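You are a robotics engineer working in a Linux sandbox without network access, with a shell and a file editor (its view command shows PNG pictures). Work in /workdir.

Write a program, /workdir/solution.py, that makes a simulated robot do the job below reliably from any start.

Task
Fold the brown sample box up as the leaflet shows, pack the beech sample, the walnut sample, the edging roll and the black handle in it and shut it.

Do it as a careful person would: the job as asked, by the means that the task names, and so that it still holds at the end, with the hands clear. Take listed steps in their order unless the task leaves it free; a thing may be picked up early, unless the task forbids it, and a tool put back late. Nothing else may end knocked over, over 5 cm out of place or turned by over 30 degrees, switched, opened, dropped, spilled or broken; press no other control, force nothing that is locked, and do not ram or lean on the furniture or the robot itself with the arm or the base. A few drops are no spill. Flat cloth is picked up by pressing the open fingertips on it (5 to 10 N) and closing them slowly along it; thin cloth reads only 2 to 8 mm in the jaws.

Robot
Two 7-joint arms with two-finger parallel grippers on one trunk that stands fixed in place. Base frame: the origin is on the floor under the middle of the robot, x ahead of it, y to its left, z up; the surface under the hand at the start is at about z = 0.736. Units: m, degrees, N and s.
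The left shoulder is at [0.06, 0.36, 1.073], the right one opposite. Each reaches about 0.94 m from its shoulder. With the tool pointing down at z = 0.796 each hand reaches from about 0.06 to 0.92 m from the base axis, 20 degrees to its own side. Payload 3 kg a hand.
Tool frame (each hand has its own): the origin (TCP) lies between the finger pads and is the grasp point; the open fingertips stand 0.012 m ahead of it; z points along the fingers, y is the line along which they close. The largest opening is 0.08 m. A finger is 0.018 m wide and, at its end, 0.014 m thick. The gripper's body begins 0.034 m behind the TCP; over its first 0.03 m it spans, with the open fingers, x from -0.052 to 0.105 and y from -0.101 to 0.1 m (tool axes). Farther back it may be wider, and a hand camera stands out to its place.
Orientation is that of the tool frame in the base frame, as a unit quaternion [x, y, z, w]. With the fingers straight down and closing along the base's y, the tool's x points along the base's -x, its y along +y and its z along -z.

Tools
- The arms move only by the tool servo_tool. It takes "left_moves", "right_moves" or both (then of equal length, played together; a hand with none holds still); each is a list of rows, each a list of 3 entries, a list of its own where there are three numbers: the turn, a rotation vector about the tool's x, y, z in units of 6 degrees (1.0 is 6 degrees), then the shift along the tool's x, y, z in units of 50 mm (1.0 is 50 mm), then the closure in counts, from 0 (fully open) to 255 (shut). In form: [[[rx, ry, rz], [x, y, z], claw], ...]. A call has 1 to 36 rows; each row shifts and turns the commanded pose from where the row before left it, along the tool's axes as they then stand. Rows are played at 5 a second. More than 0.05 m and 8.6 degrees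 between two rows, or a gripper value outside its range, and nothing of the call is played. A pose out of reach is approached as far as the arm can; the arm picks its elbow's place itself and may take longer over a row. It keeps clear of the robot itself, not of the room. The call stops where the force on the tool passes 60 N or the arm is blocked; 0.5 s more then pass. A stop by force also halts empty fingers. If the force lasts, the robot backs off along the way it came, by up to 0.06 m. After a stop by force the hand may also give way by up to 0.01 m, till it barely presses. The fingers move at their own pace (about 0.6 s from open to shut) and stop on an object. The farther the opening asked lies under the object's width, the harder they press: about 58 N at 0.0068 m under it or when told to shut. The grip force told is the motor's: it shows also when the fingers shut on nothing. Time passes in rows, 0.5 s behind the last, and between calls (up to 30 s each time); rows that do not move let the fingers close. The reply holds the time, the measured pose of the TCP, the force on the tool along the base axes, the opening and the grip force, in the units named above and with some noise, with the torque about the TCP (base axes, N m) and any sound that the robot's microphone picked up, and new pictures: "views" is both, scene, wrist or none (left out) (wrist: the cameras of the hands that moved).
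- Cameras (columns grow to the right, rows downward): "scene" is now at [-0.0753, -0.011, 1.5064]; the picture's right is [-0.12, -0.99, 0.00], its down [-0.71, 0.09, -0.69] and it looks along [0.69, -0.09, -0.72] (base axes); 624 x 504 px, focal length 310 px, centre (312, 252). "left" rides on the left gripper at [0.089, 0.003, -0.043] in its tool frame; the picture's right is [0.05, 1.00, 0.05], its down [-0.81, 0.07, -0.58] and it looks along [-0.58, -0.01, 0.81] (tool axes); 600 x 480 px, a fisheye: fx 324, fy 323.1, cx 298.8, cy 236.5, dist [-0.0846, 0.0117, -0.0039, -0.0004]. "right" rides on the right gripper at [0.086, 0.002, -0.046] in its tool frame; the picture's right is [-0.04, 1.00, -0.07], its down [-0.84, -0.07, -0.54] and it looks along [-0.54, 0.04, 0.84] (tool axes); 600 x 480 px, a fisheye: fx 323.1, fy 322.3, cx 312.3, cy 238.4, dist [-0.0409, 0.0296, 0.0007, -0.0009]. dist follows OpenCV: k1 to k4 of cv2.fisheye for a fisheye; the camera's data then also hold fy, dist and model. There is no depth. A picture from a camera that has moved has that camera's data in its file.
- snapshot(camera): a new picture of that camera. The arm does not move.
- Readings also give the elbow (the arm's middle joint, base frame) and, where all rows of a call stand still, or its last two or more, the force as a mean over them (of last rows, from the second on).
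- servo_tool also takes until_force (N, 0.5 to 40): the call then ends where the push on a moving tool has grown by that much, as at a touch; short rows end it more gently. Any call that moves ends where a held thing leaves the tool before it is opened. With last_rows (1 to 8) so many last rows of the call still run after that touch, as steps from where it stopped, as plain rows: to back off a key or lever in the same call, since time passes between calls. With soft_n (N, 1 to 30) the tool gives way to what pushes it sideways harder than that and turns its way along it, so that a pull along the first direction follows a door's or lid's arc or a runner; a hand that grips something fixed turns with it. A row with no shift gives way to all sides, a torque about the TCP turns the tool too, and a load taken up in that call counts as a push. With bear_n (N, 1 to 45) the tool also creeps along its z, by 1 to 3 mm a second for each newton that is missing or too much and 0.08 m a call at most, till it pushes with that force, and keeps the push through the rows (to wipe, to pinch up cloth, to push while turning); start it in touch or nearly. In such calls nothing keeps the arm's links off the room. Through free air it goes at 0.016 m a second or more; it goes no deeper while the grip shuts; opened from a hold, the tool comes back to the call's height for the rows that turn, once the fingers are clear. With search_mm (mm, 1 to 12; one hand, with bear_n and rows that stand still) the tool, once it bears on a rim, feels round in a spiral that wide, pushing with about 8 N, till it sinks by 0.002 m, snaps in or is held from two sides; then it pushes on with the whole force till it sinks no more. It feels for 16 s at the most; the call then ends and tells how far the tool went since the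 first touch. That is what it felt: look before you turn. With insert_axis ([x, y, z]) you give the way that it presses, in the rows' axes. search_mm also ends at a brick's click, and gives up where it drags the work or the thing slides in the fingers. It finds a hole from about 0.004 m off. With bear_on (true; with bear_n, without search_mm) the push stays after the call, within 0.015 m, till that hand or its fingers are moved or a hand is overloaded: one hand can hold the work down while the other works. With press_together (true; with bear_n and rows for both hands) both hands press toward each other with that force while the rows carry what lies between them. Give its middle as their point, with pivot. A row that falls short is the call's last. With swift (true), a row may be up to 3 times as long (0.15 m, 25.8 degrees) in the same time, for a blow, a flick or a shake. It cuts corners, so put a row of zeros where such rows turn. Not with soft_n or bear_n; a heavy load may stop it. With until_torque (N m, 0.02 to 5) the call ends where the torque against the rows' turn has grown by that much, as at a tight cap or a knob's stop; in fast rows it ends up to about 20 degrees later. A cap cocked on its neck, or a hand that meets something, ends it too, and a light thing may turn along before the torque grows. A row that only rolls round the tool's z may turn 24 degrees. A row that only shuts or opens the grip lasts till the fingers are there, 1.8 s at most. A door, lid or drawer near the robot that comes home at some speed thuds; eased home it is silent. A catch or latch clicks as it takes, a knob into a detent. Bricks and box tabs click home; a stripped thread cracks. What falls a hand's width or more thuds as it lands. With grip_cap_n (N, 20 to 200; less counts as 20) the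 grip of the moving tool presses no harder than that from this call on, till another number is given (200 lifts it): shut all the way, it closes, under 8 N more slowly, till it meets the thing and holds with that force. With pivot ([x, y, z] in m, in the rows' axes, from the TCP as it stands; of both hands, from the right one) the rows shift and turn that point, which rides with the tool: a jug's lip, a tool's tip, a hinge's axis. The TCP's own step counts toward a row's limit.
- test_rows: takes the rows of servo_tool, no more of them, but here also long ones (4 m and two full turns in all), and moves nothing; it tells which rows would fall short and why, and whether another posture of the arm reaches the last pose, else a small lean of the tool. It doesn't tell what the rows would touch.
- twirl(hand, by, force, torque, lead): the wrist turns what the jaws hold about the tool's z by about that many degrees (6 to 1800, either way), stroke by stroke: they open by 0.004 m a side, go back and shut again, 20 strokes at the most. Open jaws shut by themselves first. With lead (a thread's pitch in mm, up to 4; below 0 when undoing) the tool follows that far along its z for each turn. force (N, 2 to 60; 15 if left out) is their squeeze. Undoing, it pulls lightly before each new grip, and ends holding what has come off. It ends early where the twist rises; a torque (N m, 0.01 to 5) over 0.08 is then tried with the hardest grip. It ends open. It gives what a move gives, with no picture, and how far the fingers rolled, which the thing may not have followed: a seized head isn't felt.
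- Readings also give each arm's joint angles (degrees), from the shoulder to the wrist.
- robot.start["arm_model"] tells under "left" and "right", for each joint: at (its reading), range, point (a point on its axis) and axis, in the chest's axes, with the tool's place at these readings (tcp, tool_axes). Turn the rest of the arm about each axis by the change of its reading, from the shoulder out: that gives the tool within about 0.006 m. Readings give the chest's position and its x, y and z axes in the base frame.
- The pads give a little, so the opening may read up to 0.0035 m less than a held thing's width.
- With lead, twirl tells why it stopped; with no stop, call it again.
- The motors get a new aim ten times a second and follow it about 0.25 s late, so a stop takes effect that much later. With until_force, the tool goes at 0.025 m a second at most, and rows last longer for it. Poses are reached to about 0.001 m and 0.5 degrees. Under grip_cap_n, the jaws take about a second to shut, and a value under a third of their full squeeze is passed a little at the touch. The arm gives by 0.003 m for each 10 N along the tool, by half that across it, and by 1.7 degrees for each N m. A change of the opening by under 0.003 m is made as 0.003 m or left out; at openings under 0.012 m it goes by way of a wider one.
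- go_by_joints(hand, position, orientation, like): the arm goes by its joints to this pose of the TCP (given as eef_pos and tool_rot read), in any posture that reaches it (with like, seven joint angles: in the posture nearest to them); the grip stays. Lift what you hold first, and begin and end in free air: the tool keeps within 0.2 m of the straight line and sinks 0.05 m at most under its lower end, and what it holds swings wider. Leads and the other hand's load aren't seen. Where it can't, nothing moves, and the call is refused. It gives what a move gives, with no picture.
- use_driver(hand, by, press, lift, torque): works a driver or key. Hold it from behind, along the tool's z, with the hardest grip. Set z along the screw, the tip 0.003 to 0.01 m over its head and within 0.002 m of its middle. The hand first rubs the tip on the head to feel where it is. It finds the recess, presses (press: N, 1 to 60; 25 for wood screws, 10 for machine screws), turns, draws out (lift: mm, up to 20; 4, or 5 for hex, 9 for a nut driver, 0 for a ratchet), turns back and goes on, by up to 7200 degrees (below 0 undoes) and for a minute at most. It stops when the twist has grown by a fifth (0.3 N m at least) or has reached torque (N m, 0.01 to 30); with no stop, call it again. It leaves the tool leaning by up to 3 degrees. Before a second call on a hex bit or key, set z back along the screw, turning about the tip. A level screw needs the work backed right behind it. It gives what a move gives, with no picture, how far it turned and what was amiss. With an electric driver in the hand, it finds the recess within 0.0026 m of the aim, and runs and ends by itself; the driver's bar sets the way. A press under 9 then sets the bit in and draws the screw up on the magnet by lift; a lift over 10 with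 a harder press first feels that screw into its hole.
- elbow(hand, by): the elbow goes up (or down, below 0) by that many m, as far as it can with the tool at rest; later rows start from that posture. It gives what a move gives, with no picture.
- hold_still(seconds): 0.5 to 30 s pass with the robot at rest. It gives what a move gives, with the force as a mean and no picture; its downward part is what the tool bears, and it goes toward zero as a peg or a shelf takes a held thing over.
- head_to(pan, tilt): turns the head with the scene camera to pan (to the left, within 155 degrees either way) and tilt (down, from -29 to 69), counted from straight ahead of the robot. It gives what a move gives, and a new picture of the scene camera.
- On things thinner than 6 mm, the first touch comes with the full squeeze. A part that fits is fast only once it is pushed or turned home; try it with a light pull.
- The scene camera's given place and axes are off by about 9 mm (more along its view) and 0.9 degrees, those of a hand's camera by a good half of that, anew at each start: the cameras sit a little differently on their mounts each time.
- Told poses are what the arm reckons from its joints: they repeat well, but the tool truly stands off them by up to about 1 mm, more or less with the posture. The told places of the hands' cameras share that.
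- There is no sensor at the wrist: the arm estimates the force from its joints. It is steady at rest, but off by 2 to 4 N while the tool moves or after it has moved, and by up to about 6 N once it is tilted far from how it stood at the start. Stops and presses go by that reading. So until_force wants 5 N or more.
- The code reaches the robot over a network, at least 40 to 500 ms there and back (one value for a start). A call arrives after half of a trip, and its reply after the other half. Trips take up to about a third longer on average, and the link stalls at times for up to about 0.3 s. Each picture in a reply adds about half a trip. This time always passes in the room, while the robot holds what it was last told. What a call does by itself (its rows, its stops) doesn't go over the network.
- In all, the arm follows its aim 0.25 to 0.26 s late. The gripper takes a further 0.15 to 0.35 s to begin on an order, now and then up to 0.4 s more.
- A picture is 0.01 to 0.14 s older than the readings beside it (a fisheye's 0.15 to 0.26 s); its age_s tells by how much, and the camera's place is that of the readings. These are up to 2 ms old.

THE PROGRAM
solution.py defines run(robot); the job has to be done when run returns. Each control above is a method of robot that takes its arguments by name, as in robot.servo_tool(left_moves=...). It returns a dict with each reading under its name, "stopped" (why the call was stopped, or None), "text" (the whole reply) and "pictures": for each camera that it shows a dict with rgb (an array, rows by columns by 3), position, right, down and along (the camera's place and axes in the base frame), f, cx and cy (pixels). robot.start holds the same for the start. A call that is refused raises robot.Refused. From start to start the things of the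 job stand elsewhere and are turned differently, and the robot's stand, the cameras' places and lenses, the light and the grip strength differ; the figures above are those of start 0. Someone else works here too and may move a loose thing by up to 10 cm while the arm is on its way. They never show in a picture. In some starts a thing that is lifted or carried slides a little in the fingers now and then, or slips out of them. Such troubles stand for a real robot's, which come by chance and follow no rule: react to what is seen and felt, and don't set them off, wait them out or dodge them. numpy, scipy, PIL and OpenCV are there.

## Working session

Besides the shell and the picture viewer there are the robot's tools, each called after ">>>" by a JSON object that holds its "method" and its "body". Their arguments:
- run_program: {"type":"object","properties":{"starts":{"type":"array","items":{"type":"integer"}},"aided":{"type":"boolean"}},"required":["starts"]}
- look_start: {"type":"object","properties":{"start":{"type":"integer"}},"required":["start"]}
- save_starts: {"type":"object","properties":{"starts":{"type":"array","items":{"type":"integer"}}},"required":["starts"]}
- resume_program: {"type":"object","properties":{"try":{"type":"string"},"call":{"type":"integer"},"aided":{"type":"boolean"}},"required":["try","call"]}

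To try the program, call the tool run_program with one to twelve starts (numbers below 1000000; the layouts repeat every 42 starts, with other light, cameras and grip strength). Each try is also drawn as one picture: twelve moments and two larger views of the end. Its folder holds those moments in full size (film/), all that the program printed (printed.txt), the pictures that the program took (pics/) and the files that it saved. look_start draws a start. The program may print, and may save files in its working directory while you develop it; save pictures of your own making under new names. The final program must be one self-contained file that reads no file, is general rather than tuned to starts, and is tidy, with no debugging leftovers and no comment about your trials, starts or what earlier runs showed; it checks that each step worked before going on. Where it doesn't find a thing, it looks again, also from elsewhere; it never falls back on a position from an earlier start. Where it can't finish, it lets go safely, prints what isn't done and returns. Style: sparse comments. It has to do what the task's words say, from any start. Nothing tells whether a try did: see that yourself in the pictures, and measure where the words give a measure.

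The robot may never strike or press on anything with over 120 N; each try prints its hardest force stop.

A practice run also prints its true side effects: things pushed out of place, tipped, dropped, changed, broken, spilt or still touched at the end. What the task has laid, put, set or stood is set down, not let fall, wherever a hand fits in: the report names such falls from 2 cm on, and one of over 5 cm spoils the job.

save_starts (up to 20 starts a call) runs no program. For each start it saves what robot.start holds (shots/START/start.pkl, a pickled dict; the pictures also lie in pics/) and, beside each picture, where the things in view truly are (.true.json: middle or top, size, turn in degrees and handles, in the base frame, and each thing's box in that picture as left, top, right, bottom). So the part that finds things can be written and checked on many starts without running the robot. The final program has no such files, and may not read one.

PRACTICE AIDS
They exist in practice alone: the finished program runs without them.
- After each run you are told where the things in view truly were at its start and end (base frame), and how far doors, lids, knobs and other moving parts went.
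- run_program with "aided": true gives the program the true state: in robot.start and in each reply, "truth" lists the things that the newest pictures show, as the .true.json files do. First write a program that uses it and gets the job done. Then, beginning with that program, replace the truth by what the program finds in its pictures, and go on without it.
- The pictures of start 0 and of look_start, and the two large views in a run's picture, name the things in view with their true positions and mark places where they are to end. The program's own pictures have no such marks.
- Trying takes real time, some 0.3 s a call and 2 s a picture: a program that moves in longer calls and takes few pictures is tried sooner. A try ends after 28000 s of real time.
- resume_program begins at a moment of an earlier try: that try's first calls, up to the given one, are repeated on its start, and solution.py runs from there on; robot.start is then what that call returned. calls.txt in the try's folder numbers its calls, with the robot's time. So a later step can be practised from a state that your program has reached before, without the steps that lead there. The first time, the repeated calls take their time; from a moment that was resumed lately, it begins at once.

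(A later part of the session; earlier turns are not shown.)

```bash
cd /workdir && ls && ls src dev && wc -l src/* && cat dev/build && cat src/a_robot.py
```

```text
__pycache__
dev
lib.py
pics
runs
shots
solution.py
src
start0
steps.py
dev:
a.png
b.png
build
c.png
ck
dry.py
kin.py
lay.py
lib_v1.py
lk.py
m.png
m.py
opt.py
p
sides1.py
slots.py
steps_v1.py
t_drag.py
tr.py
v1.py
v2.py

src:
a_robot.py
b_model.py
c_vision.py
d_job.py
z_dev.py
  233 src/a_robot.py
   91 src/b_model.py
  223 src/c_vision.py
  560 src/d_job.py
  133 src/z_dev.py
 1240 total
#!/bin/bash
# build [extra python line]
cd /workdir; cat src/[a-y]_*.py src/z_dev.py > solution.py; echo "$1" >> solution.py; python3 -c "import ast;ast.parse(open('solution.py').read())"
"""Folds the sample box, packs the four samples into it and shuts it.

Lengths are in mm and angles in degrees. The box frame has its origin on the bench under the middle
of the base, y toward the lid and z up.
"""
import cv2
import numpy as np
from scipy.ndimage import map_coordinates, maximum_filter
from scipy.optimize import least_squares
from scipy.spatial.transform import Rotation

TIP = (0, 0, 12)
UP = np.array([0.0, 0.0, 1.0])


class Failed(Exception):
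    pass


def cs(angle):
    return np.cos(np.radians(angle)), np.sin(np.radians(angle))


def turn(vector):
    return cv2.Rodrigues(np.radians(np.asarray(vector, float)))[0]


def turn_vector(R):
    return Rotation.from_matrix(R).as_rotvec(degrees=True)


def rx(angle):
    return turn((angle, 0, 0))


def ry(angle):
    return turn((0, angle, 0))


def rz(angle):
    return turn((0, 0, angle))


def wrap(angle, middle=0.0, period=360.0):
    return (angle - middle + period / 2) % period - period / 2 + middle


def down(azimuth, lean=0, roll=0):
    """Tool down with its camera toward azimuth; the body leans that way and rolls to the left of it."""
    return rz(azimuth) @ rx(-roll) @ ry(lean) @ np.diag([1.0, -1.0, -1.0])


def pose(point=(0, 0, 0), R=np.eye(3), at=(0, 0, 0)):
    """The pose with rotation R that brings its own point `at` to `point`."""
    T = np.eye(4)
    T[:3, :3] = R
    T[:3, 3] = np.asarray(point, float) - R @ np.asarray(at, float)
    return T


def apply(T, points):
    return np.asarray(points, float) @ T[:3, :3].T + T[:3, 3]


def inverse(T):
    return pose((0, 0, 0), T[:3, :3].T, T[:3, 3])


def heading(T):
    return np.degrees(np.arctan2(T[1, 0], T[0, 0]))


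def blend(A, B, share):
    R = A[:3, :3] @ turn(share * turn_vector(A[:3, :3].T @ B[:3, :3]))
    return pose(A[:3, 3] + share * (B[:3, 3] - A[:3, 3]), R)


class Hand:
    """One arm. A path is a list of (pose, opening); an opening of None keeps the jaws as they are."""

    def __init__(self, rig, name):
        self.rig, self.name = rig, name
        self.side = 1 if name == 'left' else -1
        self.model = {key: np.array(value, float) for key, value in rig.arm_model[name].items()}
        self.mid_azimuth = 110 if name == 'left' else 250
        self.mount = np.eye(4)
        self.aim, self.jaw = self.pose, self.gap

    @property
    def pose(self):
        reply = self.rig.reply
        R = Rotation.from_quat(reply[self.name + '_tool_rot']).as_matrix()
        return pose(1000 * np.array(reply[self.name + '_eef_pos']), R)

    @property
    def force(self):
        return np.array(self.rig.reply[self.name + '_force'])

    @property
    def gap(self):
        return 1000 * self.rig.reply[self.name + '_finger_gap']

    @property
    def joints(self):
        return np.array(self.rig.reply[self.name + '_joint angles'])

    @property
    def give(self):
        return apply(self.pose, TIP) - apply(self.aim, TIP)

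    def forward(self, joints):
        model, T = self.model, self.rig.chest
        points, axes = [], []
        for point, axis, angle in zip(1000 * model['point'], model['axis'], joints - model['at']):
            points.append(apply(T, point))
            axes.append(T[:3, :3] @ axis)
            T = T @ pose(point, turn(axis * angle / np.linalg.norm(axis)), point)
        return T @ pose(1000 * model['tcp'], model['tool_axes'].T), np.array(points), np.array(axes)

    def posture(self, T):
        """Joint angles for T with the elbow up and a little outward, or None if it is out of reach."""
        low, high = self.model['range'].T
        low, high = low + (3, 3, 3, 38, 3, 3, 3), high - 3
        way = T[:3, 3] - apply(self.rig.chest, 1000 * self.model['point'][0])
        bearing = np.degrees(np.arctan2(way[1], way[0]))
        swivel = np.interp(np.hypot(*way[:2]), (400, 580), (15, 35))
        wrist = -self.side * (bearing + 180 - wrap(heading(T), self.mid_azimuth))
        joints = np.clip([-self.side * bearing - swivel, 35, swivel, 110, 0, 35, wrist], low, high)
        for _ in range(60):
            now, points, axes = self.forward(joints)
            error = np.r_[T[:3, 3] - now[:3, 3], 4 * turn_vector(T[:3, :3] @ now[:3, :3].T)]
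            if np.linalg.norm(error) < 0.5:
                return joints
            J = np.c_[np.radians(np.cross(axes, now[:3, 3] - points)), 4 * axes].T
            J[:, 2] = 0
            step = J.T @ np.linalg.solve(J @ J.T + 0.05 * np.eye(6), error)
            joints = np.clip(joints + step * min(1, 15 / np.abs(step).max()), low, high)
        return None

    def move(self, *path, **options):
        return self.rig.move({self: path}, **options)

    def shift(self, by, jaw=None, **options):
        return self.move((pose(by) @ self.aim, jaw), **options)

    def grip(self, jaw, **options):
        return self.move((self.aim, jaw), **options)

    def route(self, T, jaw=None):
        """A straight path to T that turns the wrist the way its range allows."""
        first, last = (wrap(heading(P), self.mid_azimuth) for P in (self.aim, T))
        A, B = (pose(P[:3, 3], rz(-heading(P)) @ P[:3, :3]) for P in (self.aim, T))
        path = []
        for share in np.linspace(0, 1, 2 + int(abs(last - first) / 60))[1:]:
            P = blend(A, B, share)
            path.append((pose(P[:3, 3], rz(first + share * (last - first)) @ P[:3, :3]), jaw))
        return path

    def travel(self, T, jaw=None):
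        self.move(*self.route(T, jaw))
        self.settle()

    def settle(self):
        """In free air: brings the elbow back to its place, clear of the bench and the other arm."""
        joints = self.posture(self.aim)
        if joints is None:
            return
        if np.linalg.norm(self.forward(joints)[1][3] - self.forward(self.joints)[1][3]) > 45:
            try:
                self.rig.call('go_by_joints', hand=self.name, position=(self.aim[:3, 3] / 1000).tolist(),
                              orientation=Rotation.from_matrix(self.aim[:3, :3]).as_quat().tolist(),
                              like=joints.tolist())
            except Failed:
                pass


class Rig:
    def __init__(self, robot):
        self.robot, self.reply = robot, robot.start
        self.arm_model = robot.start['arm_model']
        self.chest = pose(1000 * np.array(self.reply['chest position']), np.array(self.reply['chest axes']).T)
        self.left, self.right = Hand(self, 'left'), Hand(self, 'right')
        self.clicks = 0

    def call(self, tool, **arguments):
        try:
            reply = getattr(self.robot, tool)(**arguments)
        except self.robot.Refused as refusal:
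            raise Failed(f'{tool} was refused: {refusal}') from None
        if 'left_eef_pos' in reply:
            self.reply = reply
        self.clicks += sum(line.count('click') for line in reply['text'].splitlines() if 'heard' in line)
        return reply

    def wait(self, seconds):
        self.call('hold_still', seconds=seconds)

    def move(self, paths, step=45.0, swing=8.0, may_stop=False, **options):
        """Plays the hands' paths together, waypoint by waypoint. Returns why it stopped, if it did."""
        rows = {hand: [] for hand in paths}
        for index in range(max(map(len, paths.values()))):
            goals = {hand: path[min(index, len(path) - 1)] for hand, path in paths.items()}
            changes = {hand: inverse(hand.aim) @ goals[hand][0] for hand in paths}
            turns = {hand: turn_vector(changes[hand][:3, :3]) for hand in paths}
            count = max(max(np.linalg.norm(changes[hand][:3, 3]) / step, np.linalg.norm(turns[hand]) / swing)
                        for hand in paths)
            count = max(1, int(np.ceil(count - 1e-6)))
            for hand, (goal, jaw) in goals.items():
                hand.aim, hand.jaw = goal, hand.jaw if jaw is None else jaw
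                closure = int(round(np.clip(255 * (1 - hand.jaw / 80), 0, 255)))
                for row in range(count):
                    shift = turn(turns[hand] * row / count).T @ changes[hand][:3, 3] / count
                    rows[hand].append([(turns[hand] / count / 6).tolist(), (shift / 50).tolist(), closure])
        stopped = None
        try:
            for first in range(0, len(next(iter(rows.values()))), 36):
                moves = {hand.name + '_moves': rows[hand][first:first + 36] for hand in paths}
                reply = self.call('servo_tool', **moves, **options)
                stopped = reply['stopped']
                if stopped and may_stop:
                    break
                if stopped:
                    raise Failed(f'a move was stopped: {stopped}')
            if not stopped and any(np.linalg.norm(hand.give) > 22 for hand in paths):
                raise Failed('a hand fell short of its aim')
        except Failed:
            for hand in paths:
                hand.aim = hand.pose
            raise
        for hand in paths:
            if stopped or hand.name + ' hand out of reach' in reply['text']:
                hand.aim = hand.pose
        return stopped
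```

```bash
cd /workdir && cat src/b_model.py src/c_vision.py
```

```text
CARD = 3.0
WALL = 49.2
SIDE_X, EAR_Y, END_Y, WING_X, LID_Y, FLAP_Y = 86.5, 78.2, 81.6, 81.9, 130.8, 284.1


def mirrored(half):
    return half + [(-x, y) for x, y in reversed(half)]


def cut_blank():
    """Panel: (parent, a point of its crease, the direction it points in, outline), all lying flat."""
    panels = {
        'base': (None, (0, 0), 0, mirrored([(SIDE_X, -END_Y), (SIDE_X, END_Y)])),
        'front': ('base', (0, -END_Y), -90, mirrored([(88.3, -END_Y), (88.3, -130.5)])),
        'top': ('front', (0, -130.5), -90, mirrored([(84.5, -130.5), (84.5, -137.4)])),
        'inner': ('top', (0, -137.4), -90, mirrored([(83.8, -137.4), (81, -183.5), (65, -183.5), (65, -186.7),
                                                     (31, -186.7), (31, -183.5)])),
        'back': ('base', (0, END_Y), 90, mirrored([(87, END_Y), (87, LID_Y)])),
        'lid': ('back', (0, LID_Y), 90, mirrored([(WING_X, LID_Y), (WING_X, FLAP_Y)])),
        'flap': ('lid', (0, FLAP_Y), 90, mirrored([(78, FLAP_Y), (66.4, 325.5)])),
    }
    wing = [(WING_X, 137), (90, 138.9), (100, 145.6), (110, 158), (123.6, 182), (123.6, 261.7), (WING_X, 278.3)]
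    ears = {e: [(90.5, EAR_Y), (90.5, end), (123.8, end), (133.8, end - 20), (133.8, EAR_Y)]
            for e, end in ((-1, 136.7), (1, 134.6))}
    for s in (1, -1):
        side = [(SIDE_X, -EAR_Y), (SIDE_X + WALL, -EAR_Y), (SIDE_X + WALL, EAR_Y), (SIDE_X, EAR_Y)]
        panels['side', s] = ('base', (s * SIDE_X, 0), 90 - 90 * s, [(s * x, y) for x, y in side])
        panels['wing', s] = ('lid', (s * WING_X, 0), 90 - 90 * s, [(s * x, y) for x, y in wing])
        for e in (1, -1):
            panels['ear', s, e] = (('side', s), (0, e * EAR_Y), 90 * e, [(s * x, e * y) for x, y in ears[e]])
    return panels


PANELS = cut_blank()


def panel_frames(folds):
    frames = {None: np.eye(4)}
    for name, (parent, crease, direction, _) in PANELS.items():
        c, s = cs(direction)
        pivot = (*crease, CARD / 2)
        frames[name] = frames[parent] @ pose(pivot, turn(folds[name] * np.array([s, -c, 0])), pivot)
    return frames


def shell(x, y, z, spacing=9):
    axes = [np.linspace(a, b, 2 + int(abs(b - a) / spacing)) for a, b in (x, y, z)]
    grid = np.stack(np.meshgrid(*axes, indexing='ij'), -1)
    outer = np.ones(grid.shape[:3], bool)
    outer[1:-1, 1:-1, 1:-1] = False
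    return grid[outer]


BODY = [((-22, 22), (-101, 101), (-100, -34)), ((-32, 32), (-60, 60), (-100, -45)),
        ((-52, -20), (-28, 28), (-95, -45)), ((-48, 48), (-48, 48), (-260, -100))]
BRACKET = [((70, 105), (-22, 22), (-72, -42)), ((30, 85), (-15, 15), (-100, -70))]
BODY_POINTS = np.concatenate([shell(*block, spacing=16) for block in BODY + BRACKET])


def finger_blocks(jaw):
    blocks = [((-9, 9), (jaw / 2, jaw / 2 + 14), (-14, 12)), ((-10, 10), (jaw / 2, jaw / 2 + 26), (-34, -14))]
    return blocks + [(x, (-y[1], -y[0]), z) for x, y, z in blocks]


def gripper_points(jaw):
    return np.concatenate([BODY_POINTS] + [shell(*block) for block in finger_blocks(jaw)])


class Block:
    """A thing on the bench: a frame under its middle with x along it, and its length, width and height."""

    def __init__(self, frame, size):
        self.frame, self.size = frame, np.array(size, float)

    @property
    def place(self):
        return self.frame[:3, 3]

    def points(self):
        length, width, height = self.size
        return apply(self.frame, shell((-length / 2, length / 2), (-width / 2, width / 2), (0, height), 12))

    def distance(self, points):
        excess = np.abs(apply(inverse(self.frame), points) - UP * self.size / 2) - self.size / 2
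        return (np.linalg.norm(np.maximum(excess, 0), axis=-1) + np.minimum(excess.max(-1), 0)).min(-1)


def clearance(points, blocks):
    return np.min([block.distance(points) for block in blocks], axis=0)


class View:
    """One picture with its camera. `mount` corrects the camera's told place."""

    def __init__(self, picture, mount=np.eye(4), hidden=()):
        self.lens = picture
        axes = np.column_stack([picture[key] for key in ('right', 'down', 'along')])
        self.told = pose(1000 * np.array(picture['position']), Rotation.from_matrix(axes).as_matrix())
        self.mount = mount
        rgb = picture['rgb'].astype(np.float32)
        self.colour = np.log(rgb + 12)
        self.clear = cv2.erode((cv2.blur(rgb.max(2), (3, 3)) > 5).astype(np.uint8), np.ones((9, 9)), borderValue=0)
        for points in hidden:
            ahead = points[apply(inverse(self.frame), points)[:, 2] > 5]
            if len(ahead) > 2:
                cv2.fillConvexPoly(self.clear, cv2.convexHull(self.project(ahead).astype(np.int32)), 0)
        self.maps = {}

    @property
    def frame(self):
        return self.told @ self.mount

    def project(self, points):
        lens, local = self.lens, apply(inverse(self.frame), points)
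        if lens.get('model') == 'fisheye':
            radius = np.hypot(local[..., 0], local[..., 1]) + 1e-9
            angle = np.minimum(np.arctan2(radius, local[..., 2]), 1.4)
            scale = angle * np.polyval([*lens['dist'][::-1], 1], angle * angle) / radius
        else:
            scale = 1 / np.maximum(local[..., 2], 1)
        return local[..., :2] * scale[..., None] * (lens['f'], lens.get('fy', lens['f'])) + (lens['cx'], lens['cy'])

    def edges(self, points, tangents):
        """Pixels of edge points, and unit vectors toward the face that lies on the tangents' left."""
        pixels = self.project(points)
        along = self.project(points + tangents) - pixels
        return pixels, along[..., ::-1] * (1, -1) / (np.linalg.norm(along, axis=-1, keepdims=True) + 1e-9)

    def response(self, pixels, inward, fluted, blur):
        """How well the picture shows a light face's edge there, or the dotted cut of corrugated card."""
        if blur not in self.maps:
            grey = self.colour @ np.float32([0.45, 0.5, 0.05])
            dy, dx = np.gradient(smooth(grey, 0.9))
            xx, xy, yy = (smooth(product, 1.8) for product in (dx * dx, dx * dy, dy * dy))
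            dots = np.sqrt(np.maximum(xx + yy - np.hypot(xx - yy, 2 * xy), 0) / 2)
            dots = (smooth(dots, blur) - smooth(dots, 6 + 2 * blur)) * np.hypot(blur, 3)
            dy, dx = np.gradient(smooth(grey, blur) * np.hypot(blur, 1))
            self.maps[blur] = np.dstack([dx, dy, dots, self.clear]).astype(np.float32)
        found = sample(self.maps[blur], pixels)
        step = found[..., 0] * inward[..., 0] + found[..., 1] * inward[..., 1]
        across = np.abs(found[..., 0] * inward[..., 1] - found[..., 1] * inward[..., 0])
        return np.maximum(np.where(fluted, found[..., 2], step - across / 2), 0) * found[..., 3] / 0.07


def smooth(image, sigma):
    return cv2.GaussianBlur(image, (0, 0), sigma)


def sample(image, pixels):
    flat = np.clip(pixels, -9, 9999).astype(np.float32).reshape(-1, 2)
    grid = np.pad(flat, ((0, -len(flat) % 1024), (0, 0))).reshape(-1, 1024, 2)
    found = cv2.remap(image, grid, None, cv2.INTER_LINEAR)
    return found.reshape(-1, *image.shape[2:])[:len(flat)].reshape(*pixels.shape[:-1], *image.shape[2:])


def trace(line, height, spacing, fluted=False):
    """Edge marks along a polyline: rows of point, tangent and whether the edge is fluted."""
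    marks = []
    for a, b in zip(np.array(line[:-1], float), np.array(line[1:], float)):
        length = np.linalg.norm(b - a)
        count = int(length / spacing + 0.3)
        marks += [(*(a + (b - a) * (k + 0.5) / count), height, *(b - a) / length, 0, fluted) for k in range(count)]
    return np.array(marks, float).reshape(-1, 7)


def moved(T, marks):
    return np.c_[apply(T, marks[:, :3]), marks[:, 3:6] @ T[:3, :3].T, marks[:, 6]]


def ring(x0, x1, y0, y1):
    return [(x0, y0), (x1, y0), (x1, y1), (x0, y1), (x0, y0)]


def cut_edges(name):
    """A panel's free edges, anticlockwise."""
    outline = PANELS[name][3]
    if name in ('front', 'back'):
        return [outline[:2], outline[2:]]
    if name == 'inner':
        return [outline[::-1]]
    if name == 'flap':
        return [outline]
    if name == 'base':
        return [ring(29.5, 66, -76.1, -71.7)[::-1], ring(-66, -29.5, -76.1, -71.7)[::-1]]
    if name[0] == 'side':
        return [outline[1:3][::name[1]]]
    if name[0] == 'ear':
        return [outline[1:][::-name[1] * name[2]]]
    return [outline[::name[1]]] if name[0] == 'wing' else []


def box_marks(folds, eye, names=PANELS, spacing=6):
    """The edges that the box shows to a camera at `eye`, in the box's frame."""
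    frames, marks = panel_frames(folds), [np.zeros((0, 7))]
    for name in names:
        T = frames[name]
        inside_seen = apply(inverse(T), eye)[2] > CARD
        if T[2, 2] > 0.3 and inside_seen:
            marks += [moved(T, trace(line, CARD, spacing)) for line in cut_edges(name)]
        elif isinstance(name, tuple):
            cut = moved(T, trace(cut_edges(name)[0], CARD / 2, spacing, True))
            outward, sight = np.cross(cut[:, 3:6], T[:3, 2]), eye - cut[:, :3]
            facing = np.sum(outward * sight, 1) > 0.5 * np.linalg.norm(sight, axis=1)
            marks.append(cut[facing & (np.abs(cut[:, 3:6] @ T[:3, 1]) > 0.8)])
        elif name == 'top' and T[2, 2] < -0.7:
            marks.append(moved(T, trace(ring(-84, 84, -138.6, -129.3)[::-1], 0, spacing)))
        elif name == 'front' and apply(inverse(T), eye)[2] < -60:
            marks.append(moved(T, trace([(-88.3, -128), (-88.3, -80.5), (88.3, -80.5), (88.3, -128)], 0, spacing)))
        elif name == 'lid' and T[2, 2] < -0.95:
            marks.append(moved(T, trace(ring(-83.4, 83.4, LID_Y - 1.5, FLAP_Y + 1.5)[::-1], 0, spacing)))
    marks = np.concatenate(marks)
    for name, (_, _, _, outline) in PANELS.items():
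        ends, start = apply(inverse(frames[name]), marks[:, :3]), apply(inverse(frames[name]), eye)
        behind = (ends[:, 2] - CARD / 2) * np.sign(start[2]) < -2
        hits = start + (ends - start) * (CARD / 2 - start[2]) / (ends[:, 2:] - start[2] + 1e-9)
        within = (hits[:, :2] > np.min(outline, 0) - 3) & (hits[:, :2] < np.max(outline, 0) + 3)
        marks = marks[~(behind & within.all(1))]
    return marks


def agreement(view, marks, blur=1.5):
    """Per mark in sight, from 0 to 1: how well the picture shows it."""
    if not len(marks):
        return np.zeros(0)
    pixels, inward = view.edges(marks[:, :3], marks[:, 3:6])
    return np.tanh(view.response(pixels, inward, marks[:, 6] > 0, blur))[sample(view.clear, pixels) > 0]


def shifted(T, x, y, yaw):
    return pose(T[:3, 3] + (x, y, 0), rz(yaw) @ T[:3, :3])


def sweep(view, marks, T, reach, step, yaws, blur, count=1):
    """Tries the marks at a grid of places round T and gives the best few."""
    offsets = np.arange(-reach, reach + step / 2, step)
    grid = np.stack(np.meshgrid(offsets, offsets, [0], indexing='ij'), -1)
    scores = []
    for yaw in yaws:
        placed = moved(shifted(T, 0, 0, yaw), marks)
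        pixels, inward = view.edges(grid + placed[:, :3], placed[:, 3:6])
        scores.append(np.tanh(view.response(pixels, inward, placed[:, 6] > 0, blur)).mean(-1))
    scores = np.array(scores)
    peaks = np.argwhere(scores == maximum_filter(scores, 3))
    peaks = sorted(peaks, key=lambda peak: -scores[tuple(peak)])[:count]
    return [shifted(T, offsets[i], offsets[j], yaws[k]) for k, i, j in peaks]


def snap_to_edges(view, marks, reach):
    """Looks for each mark's edge within `reach` pixels; gives the function that measures the misfit."""
    pixels, inward = view.edges(marks[:, :3], marks[:, 3:6])
    offsets = np.arange(-reach, reach + 0.1, 0.25)
    probes = pixels[:, None] + offsets[:, None] * inward[:, None]
    along = (inward[:, ::-1] * (1, -1))[:, None]
    profiles = np.mean([view.response(probes + k * along, inward[:, None], marks[:, 6:] > 0, 1.0)
                        for k in (-3, 0, 3)], axis=0)
    best = profiles.argmax(1)
    weights = np.tanh(profiles.max(1)) ** 2 * (best > 0) * (best < len(offsets) - 1) * sample(view.clear, pixels)
    targets = probes[np.arange(len(best)), best]
    return lambda points: weights * np.sum((view.project(points) - targets) * inward, axis=1)


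def fit(views, marks, T, reaches=(6, 3)):
    for reach in reaches:
        misfits = [snap_to_edges(view, moved(T, marks), reach) for view in views]

        def residuals(change):
            points = apply(shifted(T, *change), marks[:, :3])
            return np.concatenate([misfit(points) for misfit in misfits] + [0.1 * change])

        T = shifted(T, *least_squares(residuals, np.zeros(3), loss='cauchy', f_scale=reach / 3).x)
    return T


def locate(view, marks, T, reach, step, yaws, blur):
    """The best fit of the marks near T, and its score."""
    if len(marks) < 10:
        return T, 0.0
    results = []
    for guess in sweep(view, marks[::1 + len(marks) // 100], T, reach, step, yaws, blur, 4):
        swing = (yaws[1] - yaws[0]) * np.linspace(-0.7, 0.7, 5)
        guess = fit([view], marks, sweep(view, marks, guess, step, step / 3, swing, max(1.5, blur / 2))[0], (4, 2))
        results.append((guess, agreement(view, moved(guess, marks))))
    T, seen = max(results, key=lambda result: result[1].sum())
    return T, seen.sum() / max(len(seen), 25)


def calibrate(views, blank):
    """Fits each hand camera's mount and the flat blank's place. `views` holds a list of views per hand."""
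    marks = box_marks(dict.fromkeys(PANELS, 0.0), 1000 * UP)
    misfits = []
    for view in sum(views.values(), []):
        rough = locate(view, marks, blank, 20, 5, (-2, 0, 2), 4.0)[0]
        misfits.append(snap_to_edges(view, moved(rough, marks), 10))

    def residuals(x):
        for own, mount in zip(views.values(), x[3:].reshape(-1, 6)):
            for view in own:
                view.mount = pose(mount[:3], turn(mount[3:] / 8))
        points = apply(shifted(blank, *x[:3]), marks[:, :3])
        return np.concatenate([misfit(points) for misfit in misfits] + [0.1 * x[3:]])

    x = np.zeros(3 + 6 * len(views))
    for reach in (6, 3, 2):
        x = least_squares(residuals, x, loss='soft_l1', f_scale=reach / 4).x
        residuals(x)
        placed = moved(shifted(blank, *x[:3]), marks)
        misfits = [snap_to_edges(view, placed, reach) for view in sum(views.values(), [])]
    return shifted(blank, *x[:3]), min(agreement(view, placed).mean() for view in sum(views.values(), []))


STAND_FACE = pose(R=ry(27) @ np.array([[0, 0, -1], [-1, 0, 0], [0, 1, 0]]))
STAND_MARKS = moved(STAND_FACE, trace(ring(-210, 210, 0, 297), 0, 12))
```

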